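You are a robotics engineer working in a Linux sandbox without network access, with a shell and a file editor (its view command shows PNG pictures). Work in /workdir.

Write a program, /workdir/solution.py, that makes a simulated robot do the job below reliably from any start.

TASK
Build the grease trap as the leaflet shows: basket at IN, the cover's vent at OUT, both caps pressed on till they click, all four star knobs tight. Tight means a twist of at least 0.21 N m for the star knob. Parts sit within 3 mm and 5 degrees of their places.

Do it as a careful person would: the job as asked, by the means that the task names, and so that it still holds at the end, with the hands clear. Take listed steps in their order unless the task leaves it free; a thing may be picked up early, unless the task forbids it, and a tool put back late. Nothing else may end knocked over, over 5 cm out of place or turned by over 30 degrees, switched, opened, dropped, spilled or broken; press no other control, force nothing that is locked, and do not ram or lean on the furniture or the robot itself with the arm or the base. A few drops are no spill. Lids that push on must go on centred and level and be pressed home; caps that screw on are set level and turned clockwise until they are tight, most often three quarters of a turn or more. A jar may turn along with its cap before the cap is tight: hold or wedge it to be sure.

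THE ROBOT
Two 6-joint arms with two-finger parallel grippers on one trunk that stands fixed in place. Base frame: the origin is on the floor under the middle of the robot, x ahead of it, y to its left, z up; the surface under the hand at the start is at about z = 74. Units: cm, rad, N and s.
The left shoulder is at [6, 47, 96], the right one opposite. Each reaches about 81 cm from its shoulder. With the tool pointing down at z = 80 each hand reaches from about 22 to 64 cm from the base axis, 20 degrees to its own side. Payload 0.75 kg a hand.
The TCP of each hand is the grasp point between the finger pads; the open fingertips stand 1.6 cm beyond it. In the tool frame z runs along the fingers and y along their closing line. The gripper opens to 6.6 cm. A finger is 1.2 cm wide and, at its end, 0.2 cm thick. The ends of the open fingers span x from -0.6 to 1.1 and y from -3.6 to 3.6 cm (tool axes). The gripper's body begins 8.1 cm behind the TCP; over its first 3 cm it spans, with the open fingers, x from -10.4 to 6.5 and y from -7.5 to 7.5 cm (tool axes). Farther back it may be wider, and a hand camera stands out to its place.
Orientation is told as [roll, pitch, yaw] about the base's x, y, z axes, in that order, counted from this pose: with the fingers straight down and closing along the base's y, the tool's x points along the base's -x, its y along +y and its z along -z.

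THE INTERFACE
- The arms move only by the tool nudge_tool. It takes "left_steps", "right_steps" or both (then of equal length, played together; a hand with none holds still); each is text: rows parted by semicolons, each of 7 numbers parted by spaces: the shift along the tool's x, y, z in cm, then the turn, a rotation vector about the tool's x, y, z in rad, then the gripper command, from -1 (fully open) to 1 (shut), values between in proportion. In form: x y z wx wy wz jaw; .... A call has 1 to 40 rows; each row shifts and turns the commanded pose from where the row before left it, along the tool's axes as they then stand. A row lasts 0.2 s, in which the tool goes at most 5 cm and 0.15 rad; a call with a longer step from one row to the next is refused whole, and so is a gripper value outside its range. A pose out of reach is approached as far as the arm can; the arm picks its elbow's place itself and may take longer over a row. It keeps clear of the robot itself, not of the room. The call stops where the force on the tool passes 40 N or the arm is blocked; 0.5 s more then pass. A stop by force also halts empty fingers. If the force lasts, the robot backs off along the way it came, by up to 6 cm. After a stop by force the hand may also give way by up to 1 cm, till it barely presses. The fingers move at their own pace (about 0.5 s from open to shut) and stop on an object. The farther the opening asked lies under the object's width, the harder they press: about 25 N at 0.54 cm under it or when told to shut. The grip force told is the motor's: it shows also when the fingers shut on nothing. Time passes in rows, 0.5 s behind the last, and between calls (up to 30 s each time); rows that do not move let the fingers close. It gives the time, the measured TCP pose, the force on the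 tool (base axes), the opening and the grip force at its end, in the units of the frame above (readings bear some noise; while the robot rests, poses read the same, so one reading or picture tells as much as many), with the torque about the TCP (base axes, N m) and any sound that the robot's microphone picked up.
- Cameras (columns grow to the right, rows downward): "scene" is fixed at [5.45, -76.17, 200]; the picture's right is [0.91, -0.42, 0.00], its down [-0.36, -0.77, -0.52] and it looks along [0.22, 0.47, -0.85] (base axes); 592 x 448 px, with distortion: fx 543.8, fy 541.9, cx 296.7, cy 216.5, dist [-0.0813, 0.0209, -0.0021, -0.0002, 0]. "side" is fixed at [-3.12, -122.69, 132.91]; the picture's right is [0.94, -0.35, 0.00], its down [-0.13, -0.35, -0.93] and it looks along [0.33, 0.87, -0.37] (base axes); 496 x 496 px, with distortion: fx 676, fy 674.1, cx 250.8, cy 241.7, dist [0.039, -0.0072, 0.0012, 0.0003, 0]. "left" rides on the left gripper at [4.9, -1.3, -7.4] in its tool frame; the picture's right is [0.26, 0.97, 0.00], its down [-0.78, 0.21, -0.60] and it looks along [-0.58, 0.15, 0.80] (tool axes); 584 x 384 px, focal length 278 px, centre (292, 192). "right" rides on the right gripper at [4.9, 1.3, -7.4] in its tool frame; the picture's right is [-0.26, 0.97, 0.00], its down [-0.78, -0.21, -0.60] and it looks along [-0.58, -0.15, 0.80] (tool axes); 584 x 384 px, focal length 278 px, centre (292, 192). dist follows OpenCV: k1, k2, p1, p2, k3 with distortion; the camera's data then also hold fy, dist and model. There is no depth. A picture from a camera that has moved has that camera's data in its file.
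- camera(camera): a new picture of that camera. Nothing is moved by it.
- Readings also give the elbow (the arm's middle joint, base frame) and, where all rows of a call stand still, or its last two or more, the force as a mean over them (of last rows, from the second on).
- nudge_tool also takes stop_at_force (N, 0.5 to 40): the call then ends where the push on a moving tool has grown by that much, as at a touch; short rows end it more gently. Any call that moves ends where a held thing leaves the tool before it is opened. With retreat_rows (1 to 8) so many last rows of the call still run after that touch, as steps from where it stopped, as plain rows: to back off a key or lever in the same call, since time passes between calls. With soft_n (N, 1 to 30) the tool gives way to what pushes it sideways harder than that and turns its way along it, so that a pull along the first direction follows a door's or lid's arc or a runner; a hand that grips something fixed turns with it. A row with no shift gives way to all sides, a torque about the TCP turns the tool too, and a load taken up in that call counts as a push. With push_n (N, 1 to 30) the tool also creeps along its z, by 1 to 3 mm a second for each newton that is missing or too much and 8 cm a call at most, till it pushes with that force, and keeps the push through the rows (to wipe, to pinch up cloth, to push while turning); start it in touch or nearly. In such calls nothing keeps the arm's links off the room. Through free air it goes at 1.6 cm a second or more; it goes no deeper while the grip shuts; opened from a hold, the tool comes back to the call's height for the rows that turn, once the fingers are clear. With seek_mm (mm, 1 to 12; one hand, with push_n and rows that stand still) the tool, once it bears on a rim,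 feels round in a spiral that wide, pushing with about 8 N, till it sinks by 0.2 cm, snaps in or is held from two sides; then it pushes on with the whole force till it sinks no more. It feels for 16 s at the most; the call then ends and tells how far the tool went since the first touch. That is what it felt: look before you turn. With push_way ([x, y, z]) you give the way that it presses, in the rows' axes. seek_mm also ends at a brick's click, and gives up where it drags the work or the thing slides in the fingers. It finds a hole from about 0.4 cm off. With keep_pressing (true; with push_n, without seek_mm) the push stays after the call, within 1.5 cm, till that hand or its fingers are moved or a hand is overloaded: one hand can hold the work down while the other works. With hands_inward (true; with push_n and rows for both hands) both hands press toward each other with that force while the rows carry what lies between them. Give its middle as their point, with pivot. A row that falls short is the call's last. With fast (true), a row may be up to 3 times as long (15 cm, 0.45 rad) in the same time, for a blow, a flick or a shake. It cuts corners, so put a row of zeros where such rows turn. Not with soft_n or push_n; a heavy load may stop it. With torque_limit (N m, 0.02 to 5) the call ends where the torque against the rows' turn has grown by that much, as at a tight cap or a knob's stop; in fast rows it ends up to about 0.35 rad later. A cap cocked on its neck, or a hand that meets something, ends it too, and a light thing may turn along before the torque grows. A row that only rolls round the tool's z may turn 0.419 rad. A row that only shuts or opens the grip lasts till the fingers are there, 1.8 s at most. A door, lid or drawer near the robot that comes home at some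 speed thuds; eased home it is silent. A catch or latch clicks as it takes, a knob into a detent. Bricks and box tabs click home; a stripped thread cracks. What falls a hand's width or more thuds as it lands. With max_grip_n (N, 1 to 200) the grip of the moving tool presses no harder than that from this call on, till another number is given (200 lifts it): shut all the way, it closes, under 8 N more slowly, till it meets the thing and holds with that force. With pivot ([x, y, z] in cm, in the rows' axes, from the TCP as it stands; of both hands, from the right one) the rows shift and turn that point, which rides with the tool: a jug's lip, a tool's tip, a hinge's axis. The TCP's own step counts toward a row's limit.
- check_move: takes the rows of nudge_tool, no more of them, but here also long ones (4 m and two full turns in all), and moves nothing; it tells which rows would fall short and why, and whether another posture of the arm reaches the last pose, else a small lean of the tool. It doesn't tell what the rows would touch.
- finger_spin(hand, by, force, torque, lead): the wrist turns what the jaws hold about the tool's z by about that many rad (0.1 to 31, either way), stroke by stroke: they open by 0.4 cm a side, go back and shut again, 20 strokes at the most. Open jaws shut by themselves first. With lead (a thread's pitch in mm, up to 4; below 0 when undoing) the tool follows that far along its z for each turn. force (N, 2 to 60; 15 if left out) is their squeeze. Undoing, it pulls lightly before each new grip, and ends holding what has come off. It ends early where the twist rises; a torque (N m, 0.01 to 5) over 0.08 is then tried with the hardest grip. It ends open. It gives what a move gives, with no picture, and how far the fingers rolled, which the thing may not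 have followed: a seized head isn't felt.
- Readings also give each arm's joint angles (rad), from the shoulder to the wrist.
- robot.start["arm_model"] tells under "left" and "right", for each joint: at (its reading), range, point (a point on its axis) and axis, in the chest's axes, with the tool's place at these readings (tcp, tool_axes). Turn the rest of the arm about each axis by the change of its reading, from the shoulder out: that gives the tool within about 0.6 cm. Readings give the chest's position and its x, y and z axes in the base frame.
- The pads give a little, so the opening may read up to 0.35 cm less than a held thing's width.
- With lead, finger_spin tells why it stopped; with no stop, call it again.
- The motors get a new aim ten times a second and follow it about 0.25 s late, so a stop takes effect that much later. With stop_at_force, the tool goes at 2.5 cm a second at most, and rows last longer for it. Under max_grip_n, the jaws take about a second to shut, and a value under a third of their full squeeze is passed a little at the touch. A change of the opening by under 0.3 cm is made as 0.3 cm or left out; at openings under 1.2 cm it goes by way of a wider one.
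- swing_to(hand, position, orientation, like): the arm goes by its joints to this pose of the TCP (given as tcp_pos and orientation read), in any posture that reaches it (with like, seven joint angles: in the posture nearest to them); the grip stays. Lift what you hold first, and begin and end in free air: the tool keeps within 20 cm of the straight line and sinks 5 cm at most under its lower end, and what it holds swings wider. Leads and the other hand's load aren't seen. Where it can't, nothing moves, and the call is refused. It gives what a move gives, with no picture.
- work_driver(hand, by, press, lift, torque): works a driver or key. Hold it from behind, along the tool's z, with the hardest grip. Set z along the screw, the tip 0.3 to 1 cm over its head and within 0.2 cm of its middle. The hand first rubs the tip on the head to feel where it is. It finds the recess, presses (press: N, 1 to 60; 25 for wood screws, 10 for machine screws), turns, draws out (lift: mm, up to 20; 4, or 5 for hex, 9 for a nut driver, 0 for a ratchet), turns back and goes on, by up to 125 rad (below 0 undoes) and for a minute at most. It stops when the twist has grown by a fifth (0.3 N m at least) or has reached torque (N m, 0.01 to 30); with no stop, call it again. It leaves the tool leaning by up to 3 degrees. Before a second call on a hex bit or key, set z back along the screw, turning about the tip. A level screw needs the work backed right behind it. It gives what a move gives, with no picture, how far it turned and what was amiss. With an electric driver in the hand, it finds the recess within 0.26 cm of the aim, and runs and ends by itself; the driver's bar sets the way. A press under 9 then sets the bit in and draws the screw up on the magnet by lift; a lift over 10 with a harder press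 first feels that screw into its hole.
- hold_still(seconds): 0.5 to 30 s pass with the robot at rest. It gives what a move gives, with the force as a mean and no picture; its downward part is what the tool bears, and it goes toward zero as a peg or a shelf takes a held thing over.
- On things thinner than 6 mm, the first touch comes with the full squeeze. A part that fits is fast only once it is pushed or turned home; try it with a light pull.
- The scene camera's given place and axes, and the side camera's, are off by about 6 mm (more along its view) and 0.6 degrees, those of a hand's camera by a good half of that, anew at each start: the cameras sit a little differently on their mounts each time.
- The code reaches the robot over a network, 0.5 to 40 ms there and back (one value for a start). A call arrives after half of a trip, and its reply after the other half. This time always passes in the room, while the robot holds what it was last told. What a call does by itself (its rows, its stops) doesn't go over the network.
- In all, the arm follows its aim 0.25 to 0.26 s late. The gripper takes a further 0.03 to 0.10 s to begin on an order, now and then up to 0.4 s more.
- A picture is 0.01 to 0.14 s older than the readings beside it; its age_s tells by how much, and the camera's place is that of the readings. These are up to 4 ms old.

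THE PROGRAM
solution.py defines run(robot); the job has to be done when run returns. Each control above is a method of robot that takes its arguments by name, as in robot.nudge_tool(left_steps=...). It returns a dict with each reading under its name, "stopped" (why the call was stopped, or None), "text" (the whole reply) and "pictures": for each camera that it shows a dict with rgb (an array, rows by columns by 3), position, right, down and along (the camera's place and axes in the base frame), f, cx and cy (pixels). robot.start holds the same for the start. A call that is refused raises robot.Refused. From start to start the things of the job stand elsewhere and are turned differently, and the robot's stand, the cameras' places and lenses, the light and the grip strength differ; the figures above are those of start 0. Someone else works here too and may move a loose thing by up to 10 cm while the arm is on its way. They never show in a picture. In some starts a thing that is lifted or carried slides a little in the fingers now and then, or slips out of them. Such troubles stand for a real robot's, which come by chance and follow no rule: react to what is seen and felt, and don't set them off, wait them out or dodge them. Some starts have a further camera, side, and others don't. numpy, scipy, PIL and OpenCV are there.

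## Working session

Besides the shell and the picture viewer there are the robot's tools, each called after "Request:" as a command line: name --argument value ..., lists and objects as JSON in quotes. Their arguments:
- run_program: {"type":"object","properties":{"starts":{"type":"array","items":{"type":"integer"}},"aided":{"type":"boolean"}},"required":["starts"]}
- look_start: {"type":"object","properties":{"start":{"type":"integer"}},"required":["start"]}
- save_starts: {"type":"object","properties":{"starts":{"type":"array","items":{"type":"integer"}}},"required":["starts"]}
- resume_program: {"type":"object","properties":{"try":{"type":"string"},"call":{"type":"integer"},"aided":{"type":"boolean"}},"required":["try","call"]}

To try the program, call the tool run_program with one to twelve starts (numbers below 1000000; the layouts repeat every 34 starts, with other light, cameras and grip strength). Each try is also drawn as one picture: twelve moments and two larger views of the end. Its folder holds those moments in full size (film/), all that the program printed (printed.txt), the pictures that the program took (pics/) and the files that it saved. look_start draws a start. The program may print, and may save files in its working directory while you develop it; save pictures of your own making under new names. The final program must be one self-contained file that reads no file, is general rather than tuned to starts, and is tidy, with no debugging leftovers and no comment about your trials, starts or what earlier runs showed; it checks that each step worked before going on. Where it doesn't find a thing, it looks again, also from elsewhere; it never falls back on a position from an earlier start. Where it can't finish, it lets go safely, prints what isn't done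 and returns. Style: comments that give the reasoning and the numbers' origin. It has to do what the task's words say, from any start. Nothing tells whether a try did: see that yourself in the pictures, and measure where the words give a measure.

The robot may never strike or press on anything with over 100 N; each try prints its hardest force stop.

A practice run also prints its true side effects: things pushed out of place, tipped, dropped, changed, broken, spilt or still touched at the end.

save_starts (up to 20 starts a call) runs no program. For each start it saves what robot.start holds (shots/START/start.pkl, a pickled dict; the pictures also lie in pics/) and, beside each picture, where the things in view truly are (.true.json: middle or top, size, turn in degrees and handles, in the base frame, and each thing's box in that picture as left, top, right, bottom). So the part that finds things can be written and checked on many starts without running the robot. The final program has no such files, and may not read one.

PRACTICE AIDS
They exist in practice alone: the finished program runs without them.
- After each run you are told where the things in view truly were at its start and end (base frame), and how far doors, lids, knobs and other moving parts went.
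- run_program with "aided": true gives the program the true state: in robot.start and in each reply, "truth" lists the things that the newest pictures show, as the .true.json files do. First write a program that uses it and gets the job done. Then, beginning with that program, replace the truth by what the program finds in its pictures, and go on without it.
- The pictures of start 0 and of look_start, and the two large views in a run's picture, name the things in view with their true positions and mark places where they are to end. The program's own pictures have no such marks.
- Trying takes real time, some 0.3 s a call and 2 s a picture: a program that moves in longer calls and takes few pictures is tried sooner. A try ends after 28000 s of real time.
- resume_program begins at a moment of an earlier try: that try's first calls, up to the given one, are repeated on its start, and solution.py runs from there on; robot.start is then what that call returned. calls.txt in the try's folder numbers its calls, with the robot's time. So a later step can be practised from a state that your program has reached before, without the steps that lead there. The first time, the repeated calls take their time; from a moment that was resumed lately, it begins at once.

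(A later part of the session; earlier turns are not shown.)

```bash
cd /workdir && cat dev/head.txt dev/m1_geom.py dev/m2_shape.py dev/m3_parts.py dev/m4_vision.py
```

```text
"""Build the grease trap as its leaflet shows.

The arms first calibrate themselves on the tank and find the kit by laying measured shapes on their cameras'
pictures. For each step of the leaflet the tank is drawn to where the arms reach it, one hand brings the part
while the other one's camera watches, and the result is checked by sight, sound or twist before going on.
"""
import re
from copy import copy
from itertools import chain as concat, product
from types import SimpleNamespace

import cv2
import numpy as np
from scipy.linalg import block_diag
from scipy.ndimage import binary_fill_holes
from scipy.spatial import ConvexHull
from scipy.spatial.transform import Rotation


class Setback(Exception):
    """A step went wrong in a way that another try may mend."""


# ======================================================================================
# Rigid motions. A pose is a 4 x 4 matrix; lengths are in cm.
# ======================================================================================
X, Y, Z = np.eye(3)
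DEG = np.pi / 180


def rot(vector):
    return cv2.Rodrigues(np.asarray(vector, float))[0]


def rotvec(R):
    return Rotation.from_matrix(R[:3, :3]).as_rotvec()


def frame(R=np.eye(3), p=(0, 0, 0)):
    T = np.eye(4)
    T[:3, :3], T[:3, 3] = R, p
    return T


def shift(*p):
    return frame(p=np.ravel(p))


def turn(vector, about=(0, 0, 0)):
    R = rot(vector)
    return frame(R, about - R @ about)


def inv(T):
    return frame(T[:3, :3].T, -T[:3, :3].T @ T[:3, 3])


def apply(T, points):
    return np.asarray(points) @ T[:3, :3].T + T[:3, 3]


def unit(v):
    return v / (np.linalg.norm(v, axis=-1, keepdims=True) + 1e-12)


def norm(v):
    return float(np.linalg.norm(v))


def wrap(angle, period=2 * np.pi):
    return (angle + period / 2) % period - period / 2


def flat(x, y, z, yaw):
    """The pose of a thing that stands level."""
    return frame(rot(Z * yaw), (x, y, z))


def yaw_of(T):
    return np.arctan2(T[1, 0], T[0, 0])


def tilt_of(T):
    return np.arccos(np.clip(T[2, 2], -1, 1))


def moved(T, step):
    """T shifted by step[:3] and turned by step[3:] about its own origin, in the outer axes."""
    return frame(rot(step[3:]) @ T[:3, :3], T[:3, 3] + step[:3])


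def step_to(A, B):
    """The step with moved(A, step) == B."""
    return np.r_[B[:3, 3] - A[:3, 3], rotvec(B[:3, :3] @ A[:3, :3].T)]


def spread(xy, z, tilt, yaw):
    """Covariance of a pose from its standard deviations in cm and degrees."""
    return np.diag(np.array([xy, xy, z, tilt * DEG, tilt * DEG, yaw * DEG]) ** 2)


def in_axes(cov, R):
    """A pose covariance told along the columns of R, in the outer axes."""
    B = np.kron(np.eye(2), R[:3, :3])
    return B @ cov @ B.T
from m1_geom import *
# ======================================================================================
# Shapes: unions of convex solids, with the edges that a camera can see on them.
# ======================================================================================


class Solid:
    """The convex body between two outlines whose corners answer each other."""

    def __init__(self, a, b, drawn=True):
        a, b = self.ends = np.array(a, float), np.array(b, float)
        self.corners = np.vstack([a, b])
        planes = ConvexHull(self.corners).equations
        self.planes = planes[np.unique(planes.round(5) + 0.0, axis=0, return_index=True)[1]]
        self.lines = [*zip(a, b), *zip(a, np.roll(a, -1, 0)), *zip(b, np.roll(b, -1, 0))] if drawn else []
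        self.rings, self.barrel = [], None

    def at(self, T):
        """A copy at another pose, which has to leave the axes of its rings as they are."""
        solid = Solid(*apply(T, self.ends))
        solid.lines = [apply(T, line) for line in self.lines]
        solid.rings = [(apply(T, middle), *rest) for middle, *rest in self.rings]
        solid.barrel = self.barrel and (*apply(T, self.barrel[:2]), self.barrel[2])
        return solid


def prism(outline, axis, lo, hi, drawn=True):
    """An outline drawn out along x, y or z (0, 1, 2) and told in the other axes: (y, z), (z, x) or (x, y)."""
    order = np.argsort([(axis + 1) % 3, (axis + 2) % 3, axis])
    return Solid(*(np.c_[outline, np.full(len(outline), h)][:, order] for h in (lo, hi)), drawn)


def box(x0, x1, y0, y1, z0, z1, drawn=True):
    return prism([(x0, y0), (x1, y0), (x1, y1), (x0, y1)], 2, z0, z1, drawn)


def pipe(middle, axis, lo, hi, radius, bore=None):
    """A round solid. It shows its end circles and, as the view has it, two lines of outline."""
    angles = np.arange(12) * np.pi / 6
    solid = prism(middle + radius * np.c_[np.cos(angles), np.sin(angles)], axis, lo, hi, drawn=False)
    ends = [end.mean(0) for end in solid.ends]
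    solid.rings = [(end, axis, r) for end in ends for r in (radius, bore) if r]
    solid.barrel = (*ends, radius)
    return solid


class Shape:
    """Solids, and flat marks on them (lines and rings), sampled every `pitch` cm along their edges."""

    def __init__(self, solids, pitch, lines=(), rings=()):
        self.solids, self.pitch, self.lines, self.rings = solids, pitch, lines, rings
        self.planes = np.vstack([s.planes for s in solids]).astype(np.float32)
        self.first = np.cumsum([0] + [len(s.planes) for s in solids[:-1]])
        self.corners = np.vstack([s.corners for s in solids])
        self.middle = (self.corners.min(0) + self.corners.max(0)) / 2
        self.half = np.ptp(self.corners, axis=0) / 2
        self.radius = np.linalg.norm(self.corners - self.middle, axis=1).max()
        self.barrels = [s.barrel for s in solids if s.barrel]
        edges = [line for s in solids for line in s.lines]
        lines = edges + list(lines)
        counts = [max(1, round(norm(np.subtract(b, a)) / pitch)) for a, b in lines]
        points, tangents = [], []
        for (a, b), n in zip(lines, counts):
            along = np.subtract(b, a)
            points.append(a + np.outer((np.arange(n) + 0.5) / n, along))
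            tangents.append(np.tile(unit(along), (n, 1)))
        for middle, axis, radius in [ring for s in solids for ring in s.rings] + list(rings):
            u, v = np.eye(3)[[(axis + 1) % 3, (axis + 2) % 3]]
            angles = np.linspace(0, 2 * np.pi, 32 if radius > 0.6 else 10, endpoint=False)[:, None]
            points.append(middle + radius * (np.cos(angles) * u + np.sin(angles) * v))
            tangents.append(np.cos(angles) * v - np.sin(angles) * u)
        points, tangents = np.vstack(points), np.vstack(tangents)
        creases = self.find_creases(points, tangents, sum(counts[:len(edges)]))
        self.points, self.tangents = points[creases], tangents[creases]

    def find_creases(self, points, tangents, count):
        """Where solids join flush or overlap, their edges are none of the whole shape."""
        u = unit(np.cross(tangents, [0.31, 0.57, 0.76]))
        v = np.cross(tangents, u)
        inside = sum((self.depth(points + 0.02 * (np.cos(a) * u + np.sin(a) * v)) > 0).astype(int)
                     for a in np.arange(24) * np.pi / 12 + 0.05)
        keep = (inside != 12) & (inside < 23)
        keep[count:] = inside[count:] < 23
        return keep

    def heights(self, points):
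        return points.astype(np.float32) @ self.planes[:, :3].T + self.planes[:, 3]

    def depth(self, points):
        """How deep points lie in the shape; outside, minus (at most) their distance from it."""
        return -np.concatenate([np.maximum.reduceat(self.heights(part), self.first, axis=1).min(1)
                                for part in np.array_split(points, len(points) // 2000 + 1)])

    def entry(self, eye, points, grow=0.0):
        """For the rays from eye (0) through points (1): where each first meets the shape, else inf."""
        start = self.heights(eye[None]) - np.float32(grow)
        slope = (points - eye).astype(np.float32) @ self.planes[:, :3].T
        slope[slope == 0] = 1e-9
        at = -start / slope
        enter = np.maximum.reduceat(np.where(slope < 0, at, 0), self.first, axis=1)
        leave = np.minimum.reduceat(np.where(slope > 0, at, np.inf), self.first, axis=1)
        return np.where(enter < leave, enter, np.inf).min(1)

    def edges(self, eye):
        """All edge samples and their tangents for a camera at eye, hidden ones included."""
        points, tangents = [self.points], [self.tangents]
        for a, b, radius in self.barrels:
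            along = unit(b - a)
            out = eye - a - along * ((eye - a) @ along)
            cos = min(radius / (norm(out) + 1e-9), 1.0)
            n = max(2, round(norm(b - a) / self.pitch + 0.01))
            for sign in (-1, 1):
                side = radius * (cos * unit(out) + sign * np.sqrt(1 - cos * cos) * np.cross(along, unit(out)))
                points.append(a + side + np.outer((np.arange(n) + 0.5) / n, b - a))
                tangents.append(np.tile(along, (n, 1)))
        return np.vstack(points), np.vstack(tangents)


def joined(parts, pitch):
    """One shape out of several, each given as (shape, pose)."""
    return Shape([solid.at(T) for shape, T in parts for solid in shape.solids], pitch,
                 [apply(T, line) for shape, T in parts for line in shape.lines],
                 [(apply(T, middle), *rest) for shape, T in parts for middle, *rest in shape.rings])
from m2_shape import *
# ======================================================================================
# The kit. All sizes were measured by fitting these shapes to close pictures of the parts.
# Each frame has z up when the part is built in, and x along the flow, from IN to OUT.
# ======================================================================================
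BOTH = (-1, 1)
TABLE = 74.0
STAND = TABLE + 0.2                             # the height of the tank's frame
RIM = 12.8                                      # top of the tank's walls and flanges
FLOOR = 0.3                                     # the walls are as thick
SLOTS = (-4.0, -1.1, 1.8, 4.7)
CRADLE = -8.5
NOTCH = 12.85                                   # middle of the end walls
STUDS = [(x, y) for x in (-10.0, 10.0) for y in (-8.9, 8.9)]
STUD_TOP = 14.2
FITTINGS = ("inlet pipe", "outlet tee")
RISER = -3.25                                   # the tee's upright pipe, from its plate
VENT = 9.6
LID = 0.5                                       # thickness of the cover


def tank_shape():
    solids, lines = [box(-13, 13, -8, 8, 0, FLOOR), box(7.43, 11.8, -0.3, 0.3, FLOOR, 1.45)], []
    solids += [pipe(stud, 2, RIM, STUD_TOP, 0.29) for stud in STUDS]
    for s in BOTH:
        solids += [box(-13, 13, s * 7.7, s * 8, FLOOR, RIM), box(-13, 13, s * 8, s * 9.88, RIM - 0.4, RIM),
                   box(s * 12.7, s * 13, -7.7, 7.7, FLOOR, 7)]
        lines.append(((-13, s * 8, RIM), (13, s * 8, RIM)))        # the seam between wall and flange
        for u in BOTH:
            solids.append(prism([(u * 1.85, 7), (u * 7.7, 7), (u * 7.7, RIM), (u * 2.1, RIM), (u * 1.85, 12.4)],
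                                0, s * 12.7, s * 13))
            for x in SLOTS:                                        # ribs, flared at the top
                a, b = x + u * 0.3, x + u * 0.55
                solids += [prism(outline, 1, s * 7.1, s * 7.7) for outline in (
                    [(FLOOR, a), (11.9, a), (11.9, b), (FLOOR, b)],
                    [(11.9, a), (12.66, a + u * 0.22), (12.66, a + u * 0.32), (11.9, b)])]
        lean = s * np.array([0, 0.62, 0.74, 0.3])                  # the cradle's walls form a funnel
        heights = (FLOOR, 1.95, 1.95, FLOOR)
        solids += [prism(list(zip(heights, CRADLE + s * 3.02 + lean)), 1, -4.03, 4.03),
                   prism(list(zip(s * 5.63 + lean, heights)), 0, CRADLE - 2.5, CRADLE + 2.5)]
    return Shape(solids, 0.8, lines)


def basket_shape():
    solids = [box(-2.9, 2.9, -5.5, 5.5, 0, 0.25), box(-0.6, 0.6, -5.5, 5.5, 10.7, 11.8)]
    for s in BOTH:
        solids += [box(s * 2.65, s * 2.9, -5.5, 5.5, 0.25, 6), box(-2.65, 2.65, s * 5.25, s * 5.5, 0.25, 6),
                   box(-0.6, 0.6, s * 5.2, s * 5.5, 6, 10.7)]
    return Shape(solids, 0.4)


def plate_shape(low, high):
    """A baffle that is open between these heights."""
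    solids = [box(-0.2, 0.2, s * 5.55, s * 7.55, low, high) for s in BOTH]
    solids += [box(-0.2, 0.2, -7.55, 7.55, a, b) for a, b in ((0, low), (high, 12.2)) if b > a]
    return Shape(solids, 0.4)


def fitting_shape(*inner):
    """A plate with a groove for the tank's wall and a stub outside (+x), and what it has inside."""
    cheeks = [prism([(0, s * 0.55), (6.4, s * 0.55), (6.4, s * 0.21), (0.5, s * 0.21), (0, s * 0.47)], 1, -2.6, 2.6)
              for s in BOTH]
    return Shape([box(-0.21, 0.21, -1.8, 1.8, 0.6, 6.4), *cheeks, pipe((0, 2.6), 0, 0.55, 2.6, 1.6, 1.38), *inner],
                 0.25)


def cover_shape():
    solids = [box(-13, 13, -9.9, 9.9, 0, LID), box(-4.45, 4.45, -0.68, 0.68, 3.0, 4.05),
              *(box(s * 3.05, s * 4.15, -0.6, 0.6, LID, 3.0) for s in BOTH),
              pipe((VENT, 0), 2, LID, 0.85, 1.5), pipe((VENT, 0), 2, 0.85, 1.85, 1.02, 0.72)]
    label = [(-6.05, -6.53, LID), (6.05, -6.53, LID), (6.05, -3.5, LID), (-6.05, -3.5, LID)]
    return Shape(solids, 0.5, list(zip(label, np.roll(label, 1, 0))),
                 [(np.array([*stud, LID]), 2, 0.35) for stud in STUDS])


def closed_tank_shape():
    hull = Shape([box(-13, 13, -8, 8, 0, RIM), box(-13, 13, -9.88, 9.88, RIM - 0.4, RIM),
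                  *(pipe(stud, 2, RIM, STUD_TOP, 0.29) for stud in STUDS)], 0.5)
    return joined([(cover_shape(), shift(RIM * Z)), (hull, np.eye(4))], 0.5)


def knob_shape():
    lobes = np.array([(1.56, 0.05), (1.43, 0.25), (0.95, 0.55), (-0.95, 0.55), (-1.43, 0.25), (-1.56, 0.05)])
    lobes = np.vstack([lobes, -lobes])
    solids = [prism(lobes @ rot(Z * k * np.pi / 3)[:2, :2], 2, 0.52, 1.6) for k in range(3)]
    for solid in solids:                        # the lobes are rounded: only their upper and lower edges show
        del solid.lines[:len(lobes)]
    return Shape(solids + [pipe((0, 0), 2, 0, 0.52, 0.7)], 0.15, rings=[(1.6 * Z, 2, 0.31)])


def rack_shape():
    """The board with the four plate slots and the two notched stands for the pipes."""
    solids = [box(-13, 13, -16, 16, 0, 0.8)]
    solids += [box(x + s * 0.4, x + s * 0.8, -0.5, 15.5, 0.8, 2.8) for x in RACK_SLOTS for s in BOTH]
    for x, notch, top in ((-8.0, 2.6, 6.3), (7.25, 6.4, 10.25)):
        solids.append(box(x - 0.15, x + 0.15, -12.4, -5.6, 0.8, notch))
        solids += [box(x - 0.15, x + 0.15, -9 + s * 1.85, -9 + s * 3.4, notch, top) for s in BOTH]
    return Shape(solids, 0.5)


RACK_SLOTS = (-10.55, -6.95, -3.35, 0.25)
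SHAPES = {
    "tank": tank_shape(),
    "basket": basket_shape(),
    "weir plate": plate_shape(7.15, 10.2),
    "scum plate": plate_shape(0, 3.5),
    "inlet pipe": fitting_shape(pipe((0, 2.6), 0, -2.6, -0.55, 1.6, 1.38)),
    "outlet tee": fitting_shape(pipe((0, 2.6), 0, -1.8, -0.55, 1.6), pipe((RISER, 0), 2, -4.8, 4.6, 1.6, 1.38)),
    "rodding cap": Shape([pipe((0, 0), 2, 0.7, 2.3, 1.83), pipe((0, 0), 2, 0, 0.7, 1.3)], 0.2),
    "cover": cover_shape(),
    "closed tank": closed_tank_shape(),
    "stud": Shape([pipe((0, 0), 2, 0, 0.76, 0.29)], 0.1, rings=[(0.9 * Z, 2, 0.19)]),     # as it stands out of the cover
    "star knob": knob_shape(),
    "vent cap": Shape([pipe((0, 0), 2, 0, 1.6, 1.42)], 0.2, rings=[(0 * Z, 2, 1.05)]),
    "rack": rack_shape(),
    "board": Shape([box(-14, 14, -16, 16, 0, 0.8)], 0.8),
}
from m2_shape import *
# ======================================================================================
# Seeing: a shape's pose is found by laying its edges on the edges of a picture.
# ======================================================================================


class View:
    """One picture, free of distortion, with the pose of its camera (x right, y down, z along)."""

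    def __init__(self, picture, pose=None):
        rgb = np.ascontiguousarray(picture["rgb"])
        self.f = np.array([picture["f"], picture.get("fy", picture["f"])])
        self.centre = np.array([picture["cx"], picture["cy"]]) - 0.5      # pixel i spans i to i + 1
        if "dist" in picture:
            K = np.array([[self.f[0], 0, self.centre[0]], [0, self.f[1], self.centre[1]], [0, 0, 1]])
            rgb = cv2.undistort(rgb, K, np.array(picture["dist"], float))
        self.rgb = rgb.astype(np.float32)
        self.size = np.array(rgb.shape[1::-1])
        told = frame(np.c_[picture["right"], picture["down"], picture["along"]], picture["position"])
        self.pose = frame(rot(rotvec(told)), told[:3, 3]) if pose is None else pose
        self.free = np.ones(rgb.shape[:2], bool)        # False where the fingers are
        self.arm = self.colours = None
        self.cast = np.zeros(3)                         # what camera and light add to the logs of red, green and blue
        # Colour gradients at twice the resolution, as a share of the brightness around them, so that
        # edges count alike in light and shade.
        fine = cv2.GaussianBlur(cv2.resize(self.rgb, None, fx=2, fy=2, interpolation=cv2.INTER_CUBIC), (0, 0), 1.2)
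        gx, gy = (cv2.Sobel(fine, cv2.CV_32F, *d, ksize=1) for d in ((1, 0), (0, 1)))
        mean = np.full((1, 3), 1 / 3, np.float32)
        self.tensor = cv2.merge([cv2.transform(g, mean) for g in (gx * gx, gx * gy, gy * gy)])
        self.light = cv2.GaussianBlur(cv2.transform(self.rgb, mean), (0, 0), 3) + 40

    def project(self, points):
        local = apply(inv(self.pose), points)
        return local[..., :2] / np.maximum(local[..., 2:], 0.5) * self.f + self.centre

    def rays(self, pixels):
        pixels = np.asarray(pixels, float)
        local = np.concatenate([(pixels - self.centre) / self.f, np.ones(pixels.shape[:-1] + (1,))], -1)
        return local @ self.pose[:3, :3].T

    def on_plane(self, pixels, z):
        rays = self.rays(pixels)
        return self.pose[:3, 3] + rays * (z - self.pose[2, 3]) / np.minimum(rays[..., 2:], -1e-3)

    def shows(self, pixels, rim=3):
        inside = ((pixels >= rim) & (pixels < self.size - 1 - rim)).all(-1)
        index = np.clip(np.rint(pixels), 0, self.size - 1).astype(int)
        return inside & self.free[index[..., 1], index[..., 0]]

    def silhouette(self, bodies):
        """The pixels that convex bodies cover, each given by its corners."""
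        mask = np.zeros(self.free.shape, np.uint8)
        for corners in bodies:
            if ((corners - self.pose[:3, 3]) @ self.pose[:3, 2]).max() > 0.5:
                cv2.fillConvexPoly(mask, cv2.convexHull(np.rint(self.project(corners)).astype(np.int32)), 1)
        return mask

    def blank(self, bodies, rim):
        self.free &= cv2.dilate(self.silhouette(bodies), np.ones((2 * rim + 1, 2 * rim + 1), np.uint8)) == 0

    def blank_balls(self, balls):
        depth = (balls[:, :3] - self.pose[:3, 3]) @ self.pose[:3, 2]
        free = self.free.astype(np.uint8)
        for ball, pixel, z in zip(balls, self.project(balls[:, :3]), depth):
            if z > ball[3] + 1:
                cv2.circle(free, np.rint(pixel).astype(int).tolist(), int(self.f[0] * ball[3] / z) + 2, 0, -1)
        self.free = free > 0

    def hidden(self, points, things, grow=0.0):
        """Which points lie behind one of the things, given as (shape, pose)."""
        eye = self.pose[:3, 3]
        rays = points - eye
        length = np.linalg.norm(rays, axis=1)
        hidden = np.zeros(len(points), bool)
        for shape, T in things:
            to = apply(T, shape.middle) - eye
            along = np.clip(rays @ to / length, 0, length)
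            near = np.flatnonzero(~hidden & (to @ to - 2 * along * (rays @ to) / length + along ** 2
                                             < (shape.radius + abs(grow)) ** 2))
            if len(near):
                back = inv(T)
                met = shape.entry(apply(back, eye), apply(back, points[near]), grow)
                hidden[near] = met < 1 - max(grow, 0) * 3 / length[near]
        return hidden

    def visible_edges(self, shape, T, others=()):
        """Indices into shape.edges of the samples that the picture should show."""
        points, tangents = shape.edges(apply(inv(T), self.pose[:3, 3]))
        points, tangents = apply(T, points), tangents @ T[:3, :3].T
        rays = points - self.pose[:3, 3]
        index = np.flatnonzero(self.shows(self.project(points)) & (rays @ self.pose[:3, 2] > 2)
                               & (np.abs((unit(rays) * tangents).sum(1)) < 0.97))
        index = index[~self.hidden(points[index], [(shape, T)], -0.012)]
        index = index[~self.hidden(points[index], others, 0.05)]
        return index, points[index], tangents[index]

    def normals(self, points, tangents):
        """Pixels of edge samples, their normals there, and the move along these for a cm in space."""
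        pixels = self.project(points)
        along = unit(self.project(points + 0.01 * tangents) - pixels)
        normals = np.c_[along[:, 1], -along[:, 0]]
        depth = (points - self.pose[:3, 3]) @ self.pose[:3, 2]
        local = np.c_[normals * self.f, -(normals * (pixels - self.centre)).sum(1)] / depth[:, None]
        return pixels, normals, local @ self.pose[:3, :3].T

    def peaks(self, pixels, normals, reach):
        """Edges of the picture that cross the normals: strength (0 to 1) and offset, per half pixel."""
        offsets = np.arange(-2 * reach - 1, 2 * reach + 2) / 2
        at = (pixels[:, None] + offsets[:, None] * normals[:, None]).astype(np.float32)
        side = np.c_[-normals[:, 1], normals[:, 0]].astype(np.float32)[:, None]
        tensor = sum(cv2.remap(self.tensor, 2 * (at + s * side) + 0.5, None, cv2.INTER_LINEAR)
                     for s in (-1.2, 0, 1.2)) / 3
        nx, ny = normals.T.astype(np.float32)
        across = (tensor * np.c_[nx * nx, 2 * nx * ny, ny * ny][:, None]).sum(2)
        lengthwise = tensor[..., 0] + tensor[..., 2] - across
        slope = np.sqrt(np.maximum(across, 0))
        before, here, after = slope[:, :-2], slope[:, 1:-1], slope[:, 2:]
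        # A true edge runs the way the model's does; 4 % of the brightness per pixel counts as half sure.
        light = cv2.remap(self.light, at, None, cv2.INTER_LINEAR, borderMode=cv2.BORDER_REPLICATE)
        clear = np.sqrt(np.maximum(across - 4 * lengthwise, 0)) / light
        clear = (clear * self.shows(at, 1))[:, 1:-1]
        strength = clear ** 2 / (clear ** 2 + 0.04 ** 2) * ((here >= before) & (here > after))
        between = np.clip(0.25 * (before - after) / np.minimum(before - 2 * here + after, -1e-6), -0.25, 0.25)
        return strength, offsets[1:-1] + between


def edge_samples(shape, T, views, others, most):
    """The visible edge samples in each view, and how far a step of the pose moves them across, in pixels."""
    samples = []
    for view in views:
        _, points, tangents = view.visible_edges(shape, T, others)
        if len(points) > most:
            keep = np.linspace(0, len(points) - 1, most).astype(int)
            points, tangents = points[keep], tangents[keep]
        if len(points):
            pixels, normals, slopes = view.normals(points, tangents)
            samples.append((view, pixels, normals, np.c_[slopes, np.cross(points - T[:3, 3], slopes)]))
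    return samples


def search(shape, T, cov, views, others, starts, keep):
    """The best few poses within the spread cov about T.

    For steps this small every edge sample just slides along its normal, so the picture is read once, along
    these normals, and many starting poses climb at the same time on ever less blurred copies of it."""
    samples = edge_samples(shape, T, views, others, 350)
    if not samples:
        return []
    J = np.vstack([s[3] for s in samples]).astype(np.float32)
    reach = int(np.clip(2.7 * np.percentile(np.sqrt(((J @ cov) * J).sum(1)), 85) + 3, 5, 60))
    strength = np.vstack([view.peaks(pixels, normals, reach)[0] for view, pixels, normals, _ in samples])
    offsets = (np.arange(strength.shape[1], dtype=np.float32) - 2 * reach) / 2
    rows = np.arange(len(J)) * strength.shape[1]
    JJ = (J[:, :, None] * J[:, None]).reshape(-1, 36)
    prior = np.linalg.inv(cov)
    steps = np.random.default_rng(0).standard_normal((starts, 6)) @ np.linalg.cholesky(cov).T
    steps[0] = 0
    for blur in np.geomspace(max(reach / 7, 1.3), 0.9, 4):
        kernel = np.exp(-0.5 * (np.arange(-int(6 * blur), int(6 * blur) + 1) / (2 * blur)) ** 2)[None]
        mass, pull = (cv2.filter2D(a, -1, kernel, borderType=cv2.BORDER_CONSTANT).ravel()
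                      for a in (strength, strength * offsets))
        for _ in range(5):
            slide = steps.astype(np.float32) @ J.T
            at = rows + np.clip(np.rint(2 * slide + 2 * reach), 0, 4 * reach).astype(int)
            near = np.maximum(mass[at], 0) * (np.abs(slide) < reach)
            weight = near / (near + 0.3) / (near + 0.3) / (6 * blur ** 2)
            A = (weight * near @ JJ).reshape(-1, 6, 6) + prior
            steps = np.linalg.solve(A, (weight * pull[at] @ J)[..., None])[..., 0]
    score = np.minimum(near, 1).sum(1) - 2 * ((steps @ prior) * steps).sum(1)
    best = []
    for k in np.argsort(-score):
        if all(np.percentile(np.abs(slide[k] - slide[j]), 85) > 2 for j in best):
            best.append(k)
            if len(best) == keep:
                break
    return [moved(T, steps[k]) for k in best]


def refine(shape, T, mean, cov, views, others):
    """Pull the shape's edges onto the nearest ones in the pictures, to a fraction of a pixel."""
    prior = np.linalg.inv(cov)
    for blurs in ((2.0, 1.6, 1.3, 1.0), (1.2, 0.9, 0.7, 0.7, 0.7)):
        samples = edge_samples(shape, T, views, others, 700)
        if not samples:
            return None
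        J = np.vstack([s[3] for s in samples])
        strength, offsets = (np.vstack(a) for a in zip(*(v.peaks(p, n, 5) for v, p, n, _ in samples)))
        step, home = np.zeros(6), step_to(T, mean)
        for blur in blurs:
            near = strength * np.exp(-0.5 * ((offsets - (J @ step)[:, None]) / blur) ** 2)
            mass = near.sum(1)
            # Samples of one edge err together, so each counts as if it were off by 1.2 pixels.
            weight = 1 / (mass + 0.2) / 1.2 ** 2
            info = (J * (weight * mass)[:, None]).T @ J
            step = np.linalg.solve(info + prior, J.T @ (weight * (near * offsets).sum(1)) + prior @ home)
        T = moved(T, step)
    off = step_to(mean, T)
    share = np.minimum(mass, 1).mean()
    return SimpleNamespace(pose=T, info=info, cov=np.linalg.inv(info + prior), share=share, count=len(J),
                           score=len(J) * (share - 0.25) - off @ prior @ off)


def fit(shape, T, cov, views, others=(), starts=48, keep=3):
    """The pose of a shape that is expected at T with the spread cov. `share` of its edges were found."""
    best = None
    for rough in search(shape, T, cov, views, others, starts, keep) if starts else [T]:
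        found = refine(shape, rough, T, cov, views, others)
        if found and (best is None or found.score > best.score):
            best = found
    return best
```

```bash
cd /workdir && cat dev/m9_plan.py dev/mb_handle.py dev/me_main.py
```

```text
from m8_world import *
# ======================================================================================
# Planning: which grasp serves both where a part lies and where it has to go, and where the tank should stand.
# ======================================================================================
BACK = 4.5                                      # the hand comes in and leaves along its fingers, from this far


class Step:
    """A part and its seat in the tank's frame. Counted from there upward, it first meets its guides at `mouth`
    and is clear of the tank at `clear`. A knob is turned clockwise by `twist` to start its thread."""

    def __init__(self, name, x, y, z, mouth, clear, twist=0.0):
        self.name, self.seat, self.mouth, self.clear = name, shift(x, y, z), mouth, clear
        self.turns = [np.eye(4), turn(-twist * Z)] if twist else [np.eye(4)]
        count = 12 if twist else KINDS[name].turns
        self.seats = np.array([self.seat @ turn(Z * k * 2 * np.pi / count) for k in range(count)])


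# In the leaflet's order.
STEPS = [Step("basket", CRADLE, 0, 0.2, 12.6, 14.3),
         *(Step(name, x, 0, 0.2, 12.6, 15.0) for name, x in zip(("weir plate", "scum plate") * 2, SLOTS)),
         Step("inlet pipe", -NOTCH, 0, 6.2, 6.6, 8.4), Step("outlet tee", NOTCH, 0, 6.2, 6.6, 13.0),
         Step("rodding cap", VENT, 0, 10.1, 0.7, 4.0), Step("cover", 0, 0, RIM, 1.4, 3.5),
         *(Step("star knob", x, y, RIM + LID, 0.9, 2.8, twist=0.6) for x, y in STUDS),
         Step("vent cap", VENT, 0, RIM + 0.85, 1.0, 2.8)]


def pinches(points, closings, along, width, most, beyond=(0.0,), cost=0.0):
    """Grasps that close on a point along one of these axes. The fingers point `along`, leaned by up to `most`
    degrees round the closing axis, and the point lies so many cm beyond the TCP. The first of each is best."""
    grasps = []
    for point, closing, lean, depth, s in product(points, closings, np.arange(-most, most + 1, 7.5), beyond, BOTH):
        z = rot(closing * lean * DEG) @ along
        grasps.append((frame(np.c_[np.cross(s * closing, z), s * closing, z], point - depth * z), width,
                       cost + 0.06 * norm(np.subtract(point, points[0])) + 0.6 * abs(depth - beyond[0])))
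    return grasps


def bar_pinches(points, across, width, height, beyond):
    """Grasps on a level bar. For more reach the hand may roll round the bar and pinch it corner to corner."""
    rolls = [(roll, rot(np.cross(across, Z) * roll)) for roll in np.array([0, -10, 10, -20, 20, -30, 30]) * DEG]
    return [grasp for roll, R in rolls
            for grasp in pinches(points, [R @ across], R @ -Z, width * np.cos(roll) + height * abs(np.sin(roll)),
                                 45, [beyond], 2.5 * abs(roll))]


def round_z(count, start=0.0):
    return [rot(Z * (start + k * np.pi / count)) @ X for k in range(count)]


class Grasps:
    """Tool poses in a part's frame, with the width that the fingers meet and what speaks against each."""

    def __init__(self, name, grasps, spare=1.5):
        poses, widths, costs = (np.array(column) for column in zip(*grasps))
        openings = np.minimum(widths + spare, OPEN)
        balls = np.array([placed(hand_balls(opening), pose) for opening, pose in zip(openings, poses)])
        gaps = -SHAPES[name].depth(balls[..., :3].reshape(-1, 3)).reshape(len(poses), -1) - balls[..., 3]
        free = gaps.min(1) > 0.2                # the open hand has to fit round the part itself
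        self.poses, self.widths, self.costs, self.openings, self.balls = (
            a[free] for a in (poses, widths, costs, openings, balls))


TOP_EDGE = pinches([(0, y, 11.3) for y in (0, -2, 2, -4, 4)], [X], -Z, 0.4, 45, [0.2])
GRASPS = {
    "tank": Grasps("tank", [grasp for x, y in product(BOTH, BOTH)
                            for grasp in pinches([(x * NOTCH, y * 4.9, 11.6)], [X], -Z, 0.3, 30, [0.2])], 1.8),
    "closed tank": Grasps("closed tank", bar_pinches([(0, 0, RIM + 3.5)], Y, 1.36, 1.05, 0.0)),
    "basket": Grasps("basket", bar_pinches([(0, y, 11.25) for y in (0, -2, 2)], X, 1.2, 1.1, 0.3)),
    "weir plate": Grasps("weir plate", TOP_EDGE, 1.4),
    "scum plate": Grasps("scum plate", TOP_EDGE, 1.4),
    "inlet pipe": Grasps("inlet pipe", pinches([(0, y, 5.5) for y in (0, -1, 1)], [X], -Z, 1.1, 45, [0.7, 1.0])
                         + pinches([(x, 0, 2.6) for x in (-1.8, 1.8)], [Y], -Z, 3.2, 180, [0.3, 0.9], 0.6)),
    "outlet tee": Grasps("outlet tee",
                         pinches([(RISER, 0, z) for z in (2.6, 3.6, 1.0)], [Y], -Z, 3.2, 180, [0.2, 0.8])
                         + pinches([(0, y, 5.5) for y in (0, -1.6, 1.6)], [X], -Z, 1.1, 90, [0.7])
                         + pinches([(RISER, 0, z) for z in (-1.0, -3.0)], round_z(8), -Z, 3.2, 180, [0.5], 0.3)),
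    "rodding cap": Grasps("rodding cap", pinches([(0, 0, 1.55)], round_z(6), -Z, 3.66, 45, [0.9, 1.15])),
    "vent cap": Grasps("vent cap", pinches([(0, 0, 0.95)], round_z(6), -Z, 2.84, 45, [0.9, 1.1, 1.3])),
    "star knob": Grasps("star knob", pinches([(0, 0, 1.1)], round_z(3, np.pi / 6), -Z, 2.75, 45, [0.8, 1.0, 1.2])),
    "cover": Grasps("cover", bar_pinches([(0.1, 0, 3.5)], Y, 1.36, 1.05, 0.0)),
}


class Planner(World):
    def grasp_costs(self, arm, thing, poses, rise, chosen=None):
        """For a thing at each of these poses, the cost of each grasp as far as the arm's reach decides:
        it has to come in along the fingers and to rise this far. Infinite where it cannot."""
        grasps = GRASPS[thing.name]
        tools = poses[:, None] @ grasps.poses[slice(None) if chosen is None else chosen]
        lean = np.arccos(np.clip(-tools[..., 2, 2], -1, 1))
        costs = np.full(lean.shape, np.inf)
        steep = lean < 58 * DEG
        tools = tools[steep]
        margin = np.min([arm.margin(T) for T in (tools, tools @ shift(-BACK * Z), shift(rise * Z) @ tools)], 0)
        costs[steep] = np.where(margin > 0.02, 0.9 * lean[steep] ** 2 + 2.5 * np.maximum(0.3 - margin, 0)
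                                + 0.04 * np.abs(arm.joints(tools)[:, 5]), np.inf)
        return costs

    def crowding(self, thing, pose, chosen, others):
        """What it costs that the open hand comes near to other things in these grasps; infinite if it meets one."""
        grasps = GRASPS[thing.name]
        balls = placed(grasps.balls[chosen].reshape(-1, 4), pose).reshape(len(chosen), -1, 4)
        back = np.pad(-(pose @ grasps.poses[chosen])[:, None, :3, 2], ((0, 0), (0, 0), (0, 1)))
        gaps = self.gaps(np.concatenate([balls + cm * back for cm in (0, 1.5, BACK)], 1), others)
        least = gaps.min(1)
        return np.where(least > 0.08, 12 * (np.maximum(1 - gaps, 0) ** 2).mean(1) + 2 * np.maximum(0.5 - least, 0), np.inf)

    def usable(self, arm, thing, poses, rise, chosen=None):
        """The whole cost of each grasp for the thing at each of these poses."""
        costs, others = self.grasp_costs(arm, thing, poses, rise, chosen), self.others(thing)
        index = np.arange(costs.shape[1]) if chosen is None else np.asarray(chosen)
        for pose, row in zip(poses, costs):
            reached = np.flatnonzero(np.isfinite(row))
            if len(reached):
                row[reached] += self.crowding(thing, pose, index[reached], others)
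        return costs

    def rise_for(self, thing):
        """How far a thing has to be lifted to come free."""
        heights = np.arange(1.5, 15, 1.0)
        gaps = self.gaps(placed(thing.kind.balls, np.array([shift(h * Z) @ thing.pose for h in heights])),
                         self.others(thing)).min(1)
        return heights[np.argmax(gaps > min(0.9, gaps.max() - 0.01))]

    def own_costs(self, thing):
        """What speaks against each grasp in itself, and for being like one that has failed."""
        grasps = GRASPS[thing.name]
        return grasps.costs + sum(1.5 * np.exp(-np.linalg.norm(grasps.poses - grasps.poses[k], axis=(1, 2)) ** 2 / 2)
                                  for k in thing.misses)

    def choose(self, step, without=()):
        """The loose part for a step that is easiest to take."""
        def cost(thing):
            return min((self.usable(arm, thing, thing.pose[None], 3.0)[0] + self.own_costs(thing)).min()
                       for arm in self.arms)

        loose = [thing for thing in self.named(step.name) if thing not in without]
        return min(loose, key=cost) if len(loose) > 1 else loose[0]

    def plan(self, thing, step):
        """The next move of a part: (arm, grasp, pose to put it at, whether that is its seat in the tank).
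        Where no grasp serves at both ends, the part is first set down so that it can be taken anew."""
        own, goals, best = self.own_costs(thing), self.tank.pose @ step.seats, (np.inf,)
        takes = {arm: self.usable(arm, thing, thing.pose[None], self.rise_for(thing))[0] + own for arm in self.arms}
        puts = {arm: 1.5 * np.max([self.usable(arm, thing, goals @ way, step.clear) for way in step.turns], 0)
                for arm in self.arms}
        for arm in self.arms:
            costs = takes[arm] + puts[arm]
            goal, grasp = np.unravel_index(np.argmin(costs), costs.shape)
            best = min(best, (costs[goal, grasp], arm, grasp, goals[goal], True), key=lambda plan: plan[0])
        if best[0] > 2.6 and "plate" not in thing.name:             # a plate does not stand by itself
            best = min(best, self.plan_stop(thing, takes, {arm: puts[arm].min(0) + own for arm in self.arms}),
                       key=lambda plan: plan[0])
        if best[0] > 9:
            raise Setback(f"no grasp reaches the {thing.name} and its place")
        return best[1:]

    def resting_places(self, thing):
        """Poses in which a thing would lie steadily: on the table, on one board or on the cover."""
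        kind, others = thing.kind, self.others(thing)
        rests = [rest for rest in kind.rests if abs(tilt_of(rest) - 58 * DEG) < 0.04 or abs(rest[2, 1]) > 0.9
                 ] if thing.name == "outlet tee" else [np.eye(4)]
        turned = np.array([turn(Z * yaw) @ rest for rest in rests
                           for yaw in np.arange(0, 2 * np.pi / kind.turns - 0.01, np.pi / 6)])
        pitch = 3.0 if kind.shape.radius > 3 else 2.0
        poses = []
        for support in [None, *self.named("rack", "board", "closed tank")]:
            if support:
                top = support.shape.solids[0].corners.max(0)
                cells = np.mgrid[-top[0]:top[0]:pitch, -top[1]:top[1]:pitch, top[2]:top[2] + 1]
                spots = apply(support.pose, cells.reshape(3, -1).T)
            else:
                spots = np.mgrid[25:62:pitch, -60:60:pitch, TABLE:TABLE + 1].reshape(3, -1).T
            for spot in spots:
                at = shift(spot) @ turned
                points = placed(kind.balls, at)[..., :3] - spot
                feet = spot + np.where(points[..., 2:] < 0.4, points, 0) * (0.2 if thing.name == "cover" else 1)
                if support:
                    inside = (top[:2] - np.abs(apply(inv(support.pose), feet)[..., :2])).min(-1)
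                else:
                    inside = np.min([self.on_table(feet), *(-board.shape.depth(
                        apply(inv(board.pose), feet + 0.4 * Z).reshape(-1, 3)).reshape(len(at), -1)
                        for board in self.named("rack", "board"))], 0)
                poses += list(at[inside.min(1) > 1.0])
        poses = np.array(poses)
        balls = placed(kind.balls, poses)       # its underside is raised, so that the support does not count
        balls[..., 2] = np.maximum(balls[..., 2], balls[..., 2].min(1, keepdims=True) + 1.5)
        return poses[self.gaps(balls, others).min(1) > 1.3]

    def on_table(self, points):
        """How far points lie inside the part of the table that is known for sure: where things have lain."""
        return -(points[..., :2] @ self.table[:, :2].T + self.table[:, 2]).max(-1)

    def plan_stop(self, thing, takes, puts):
        """The best place to set a thing down between a grasp that takes it and one that builds it in."""
        places, best = self.resting_places(thing), (np.inf,)
        for first, second in product(takes, puts):
            pairs = [(arm, costs, np.argsort(costs)[:min(60, np.isfinite(costs).sum())])
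                     for arm, costs in ((first, takes[first]), (second, puts[second]))]
            if not len(places) or not all(len(chosen) for _, _, chosen in pairs):
                continue
            hopes = sum((self.grasp_costs(arm, thing, places, 3.0, chosen) + costs[chosen]).min(1)
                        for arm, costs, chosen in pairs) + 0.01 * np.linalg.norm(places[:, :3, 3] - thing.middle, axis=1)
            for k in np.argsort(hopes)[:40]:
                if hopes[k] + 1.0 < best[0]:
                    down, up = (self.usable(arm, thing, places[[k]], 3.0, chosen)[0] + costs[chosen]
                                for arm, costs, chosen in pairs)
                    best = min(best, (down.min() + up.min() + 1.0, first, pairs[0][2][np.argmin(down)], places[k], False),
                               key=lambda plan: plan[0])
        return best
from ma_station import *
# ======================================================================================
# Handling: locating a thing closely, taking it, drawing it along and setting it down.
# ======================================================================================
SEEN = 0.36                                     # right fits find 0.42 to 0.8 of the edges, wrong ones under 0.3
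TANK_SEEN = 0.31                                # many of the tank's edges lie in its shade


class Handler(Stations):
    def free_arms(self):
        return [arm for arm in self.arms if not arm.held]

    def close_views(self, thing):
        """Two pictures of where a thing should be, 30 degrees apart, from as near as shows all of it."""
        spot = thing.middle
        arm = min(self.free_arms(), key=lambda arm: norm(spot - arm.shoulder))
        distance = min(15 + 1.5 * thing.shape.radius, 35)
        self.make_way(arm, spot)
        first = self.look_down(arm, spot, distance, thing)
        return [first, self.look_down(arm, spot, distance, thing, first)]

    def floors(self, thing):
        """The heights at which a thing may lie."""
        on_cover = self.tank.name == "closed tank" and thing is not self.tank
        return [LYING] + [self.tank.pose[2, 3] + RIM + LID] * on_cover

    def besides(self, thing):
        """The things that stay where they are if this one is moved."""
        return self.others(thing, *(other for other in self.things if thing is self.tank and other.seat is not None))

    def recognise(self, thing, views, hint):
        """Set a thing's pose from pictures that show it about where the hint says. False if they do not."""
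        near, small = apply(hint, thing.shape.middle), thing.shape.radius < 3
        found = fit(thing.shape, hint, spread(0.5, 0.4, 2, 3), views, self.others(thing))
        others, floor = self.besides(thing), min(self.floors(thing), key=lambda floor: abs(floor - near[2]))
        if not found or found.share < 0.45 or small:        # small things fit almost anywhere, and either way up
            found = (find(thing.kind, views, others, near, hint, floor)
                     or find(thing.kind, views[::-1], others, near, None, floor) or found)
        if not found or found.share < (0.55 if small else TANK_SEEN if thing is self.tank else SEEN):
            return False
        # What lies about level does so exactly, unless the pictures clearly say otherwise.
        if tilt_of(found.pose) < 12 * DEG:
            loose, upright = (fit(thing.shape, T, spread(0.3, 0.3, tilt, 5), views, others) for T, tilt in (
                (found.pose, 3), (flat(*found.pose[:3, 3], yaw_of(found.pose)), 0.2)))
            found = upright if upright and loose and upright.score > 0.85 * loose.score else found
        self.set_pose(thing, found.pose)
        return True

    def locate(self, thing):
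        """Look at a thing where it should be; if it is not there, search the table from there outward."""
        if self.recognise(thing, self.close_views(thing), thing.pose):
            return
        last = thing.pose
        for view in self.sweep(self.free_arms(), thing.middle):
            for floor in self.floors(thing):
                found = find(thing.kind, [view], self.besides(thing), floor=floor)
                if found:
                    self.set_pose(thing, found.pose)
                    if self.recognise(thing, self.close_views(thing), thing.pose):
                        return
                    self.set_pose(thing, last)
        raise Setback(f"the {thing.name} is nowhere to be seen")

    def take(self, arm, thing, grasp):
        """Close the fingers on a thing, after a last look from just behind the grasp."""
        grasps = GRASPS[thing.name]
        grip, width = grasps.poses[grasp], grasps.widths[grasp]
        self.make_way(arm, thing.middle)
        arm.jaw = grasps.openings[grasp]
        self.go(arm, thing.pose @ grip @ shift(-BACK * Z))
        found = fit(thing.shape, thing.pose, spread(0.2, 0.06, 0.5, 1.5), [self.picture(arm)], self.others(thing))
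        if not found or found.share < 0.3:      # from so near a dark part shows few of its edges
            thing.misses.append(grasp)
            raise Setback(f"the {thing.name} is no longer where it was")
        if thing is self.tank:
            self.set_tank(found.pose)
        else:
            thing.pose = found.pose
        tool = thing.pose @ grip
        arrived = arm.move(tool @ shift(-3.2 * Z), tool, pace=1.3)
        if arrived:
            arm.settle(tool, 0.12)
            arm.grip(0.0)
        if not arrived or not max(width - 0.45, 0.12) < arm.opening < width + 0.45:
            opening = arm.opening
            thing.misses.append(grasp)
            self.release(arm)
            raise Setback(f"the fingers missed the {thing.name}: they stand {opening:.1f} cm apart")
        arm.held, arm.hold, arm.width, thing.seat = thing, inv(arm.tool) @ thing.pose, arm.opening, None
        arm.hold[1, 3] -= apply(arm.hold, grip[:3, 3])[1]           # the fingers draw it to their middle

    def lift(self, arm):
        """Raise the held thing till it is free, as far as the arm reaches."""
        if not arm.move_toward(shift(self.rise_for(arm.held) * Z) @ arm.tool, pace=1.3) or not arm.still_holds():
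            raise Setback(f"the {arm.held.name} did not come up")

    def release(self, arm):
        """Open the fingers by 0.7 cm a side, or by twice that if there is room, and draw them back."""
        arm.ease()
        thing, others, arm.held = arm.held, self.others(), None
        if thing:
            self.set_pose(thing, level(thing.pose, STAND) if thing is self.tank else thing.pose)
        narrow, wide = np.minimum(arm.opening + np.array([1.4, 2.8]), OPEN)
        arm.grip(wide if self.gaps(placed(hand_balls(wide), arm.tool), others).min() > 0.4 else narrow)
        arm.move_toward(arm.tool @ shift(-BACK * Z), pace=1.5)

    def drag(self, goal):
        """Draw the tank to a station by an end wall or the cover's handle, with as many grasps as that needs."""
        tank = self.tank
        for hauls in range(0 if goal is None else 9):
            self.locate(tank)
            if haul(place_of(tank.pose), goal) < max(1.5, hauls) or hauls == 8:
                return
            places = self.way_to(goal)
            arm, grasp, count = self.best_pinch(places)
            self.go(self.other(arm), PARKED)
            self.take(arm, tank, grasp)
            poses = shift((tank.pose[2, 3] - STAND) * Z) @ level_poses(places[1:count])
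            tools = poses @ inv(level(tank.pose, tank.pose[2, 3])) @ arm.tool
            if arm.follow(arm.joints(tools), pace=1.5):
                arm.settle(tools[-1], 0.3)
            self.release(arm)
from md_knob import *
# ======================================================================================
# The job.
# ======================================================================================
TRIES = 7


class Builder(Inserter):
    def __init__(self, robot):
        super().__init__(robot)
        self.done = 0                           # how many of the steps are done
        self.part = self.source = None          # the part of the step in hand, and where it was taken from

    def check(self, thing, step):
        """See how a part stands; one that is about its seat is measured against the tank."""
        def is_built_in():
            if thing.seat is not None and self.nearest_seat(thing, step)[1] < 1.5:
                self.confirm(thing, step, self.close_views(thing))
            return thing.built_in

        if not is_built_in():
            self.locate(thing)
            is_built_in()

    def work(self, step):
        """Go on with a step from wherever it stands."""
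        self.part = thing = self.part or self.choose(step)
        for lap in range(6):
            arm = next((arm for arm in self.arms if arm.held), None)
            if not arm and not thing.built_in:
                self.check(thing, step)
            if thing.built_in:
                if step.name == "star knob":
                    self.drag(self.station_for(thing, step, lambda: stroke_range(self, thing)))
                    Screwing(self, thing).finish()
                elif step.name.endswith("cap") and not thing.clicked:
                    self.press(thing)
                return self.absorb(thing)
            if arm:
                margins = [arm.margin(np.array([T, shift(step.clear * Z) @ T]) @ way @ inv(arm.hold)).min()
                           for T in self.tank.pose @ step.seats for way in step.turns]
                self.insert(arm, step, step.seats[np.argmax(np.reshape(margins, (len(step.seats), -1)).min(1))])
                continue
            if lap == 0:                        # else the part has been set down to suit the tank as it stands
                self.drag(self.station_for(thing, step, lambda: self.plan(thing, step)))
            arm, grasp, pose, final = self.plan(thing, step)
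            self.take(arm, thing, grasp)
            self.source = thing.pose
            self.lift(arm)
            if final:
                self.insert(arm, step, min(step.seats, key=lambda seat: norm(self.tank.pose @ seat - pose)))
            else:
                self.set_down(arm, pose)
        raise Setback(f"the {thing.name} keeps being set down")

    def recover(self, put_back):
        """After a setback: get the hands free of the things, and see where the tank now is."""
        for arm in self.arms:
            thing = arm.held
            if thing is self.tank or thing and not arm.still_holds():
                self.release(arm)
                if thing is not self.tank:
                    self.set_pose(thing, self.fallen(thing))
            elif thing:
                self.fit_held(arm, self.picture(arm))
                if self.nearest_seat(thing, STEPS[self.done])[1] < 0:
                    self.release(arm)
                    thing.clicked = arm.clicked
                    continue
                self.lift(arm)
                self.go(arm, shift(4 * Z) @ self.source @ inv(arm.hold))
                if put_back:
                    self.set_down(arm, self.source)
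            elif self.room(arm, [arm.q])[0] < 1.0:
                self.release(arm)
        self.locate(self.tank)

    def fallen(self, thing):
        """Where a thing comes to rest if it falls straight down."""
        poses = np.array([shift(-cm * Z) @ thing.pose for cm in np.arange(0, 50, 0.2)])
        gaps = self.gaps(placed(thing.kind.balls, poses), self.others(thing)).min(1)
        return poses[max(np.argmax(gaps < min(gaps[0], 0) - 0.25) - 2, 0)]

    def build(self):
        for step in STEPS[self.done:]:
            for attempt in range(TRIES):
                try:
                    if attempt:
                        self.recover(put_back=attempt % 2 == 0)
                    self.work(step)
                    break
                except Setback as setback:
                    print(f"{step.name}: {setback}")
            else:
                raise Setback(f"{TRIES} tries were in vain")
            self.done, self.part, self.source = self.done + 1, None, None

    def withdraw(self):
        """Put back what is still in a hand, and take both hands clear."""
        for arm in self.arms:
            try:
                if arm.held:
                    self.recover(put_back=True)
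                self.go(arm, PARKED)
            except Setback as setback:
                print(f"the {arm.name} arm stays where it is: {setback}")


def run(robot):
    builder = Builder(robot)
    try:
        builder.look_round()
        builder.rate_stations()
        builder.build()
        print("The grease trap is built.")
    except Setback as setback:
        print(f"Given up: {setback}. Not done: {', '.join(step.name for step in STEPS[builder.done:])}.")
    builder.withdraw()
```

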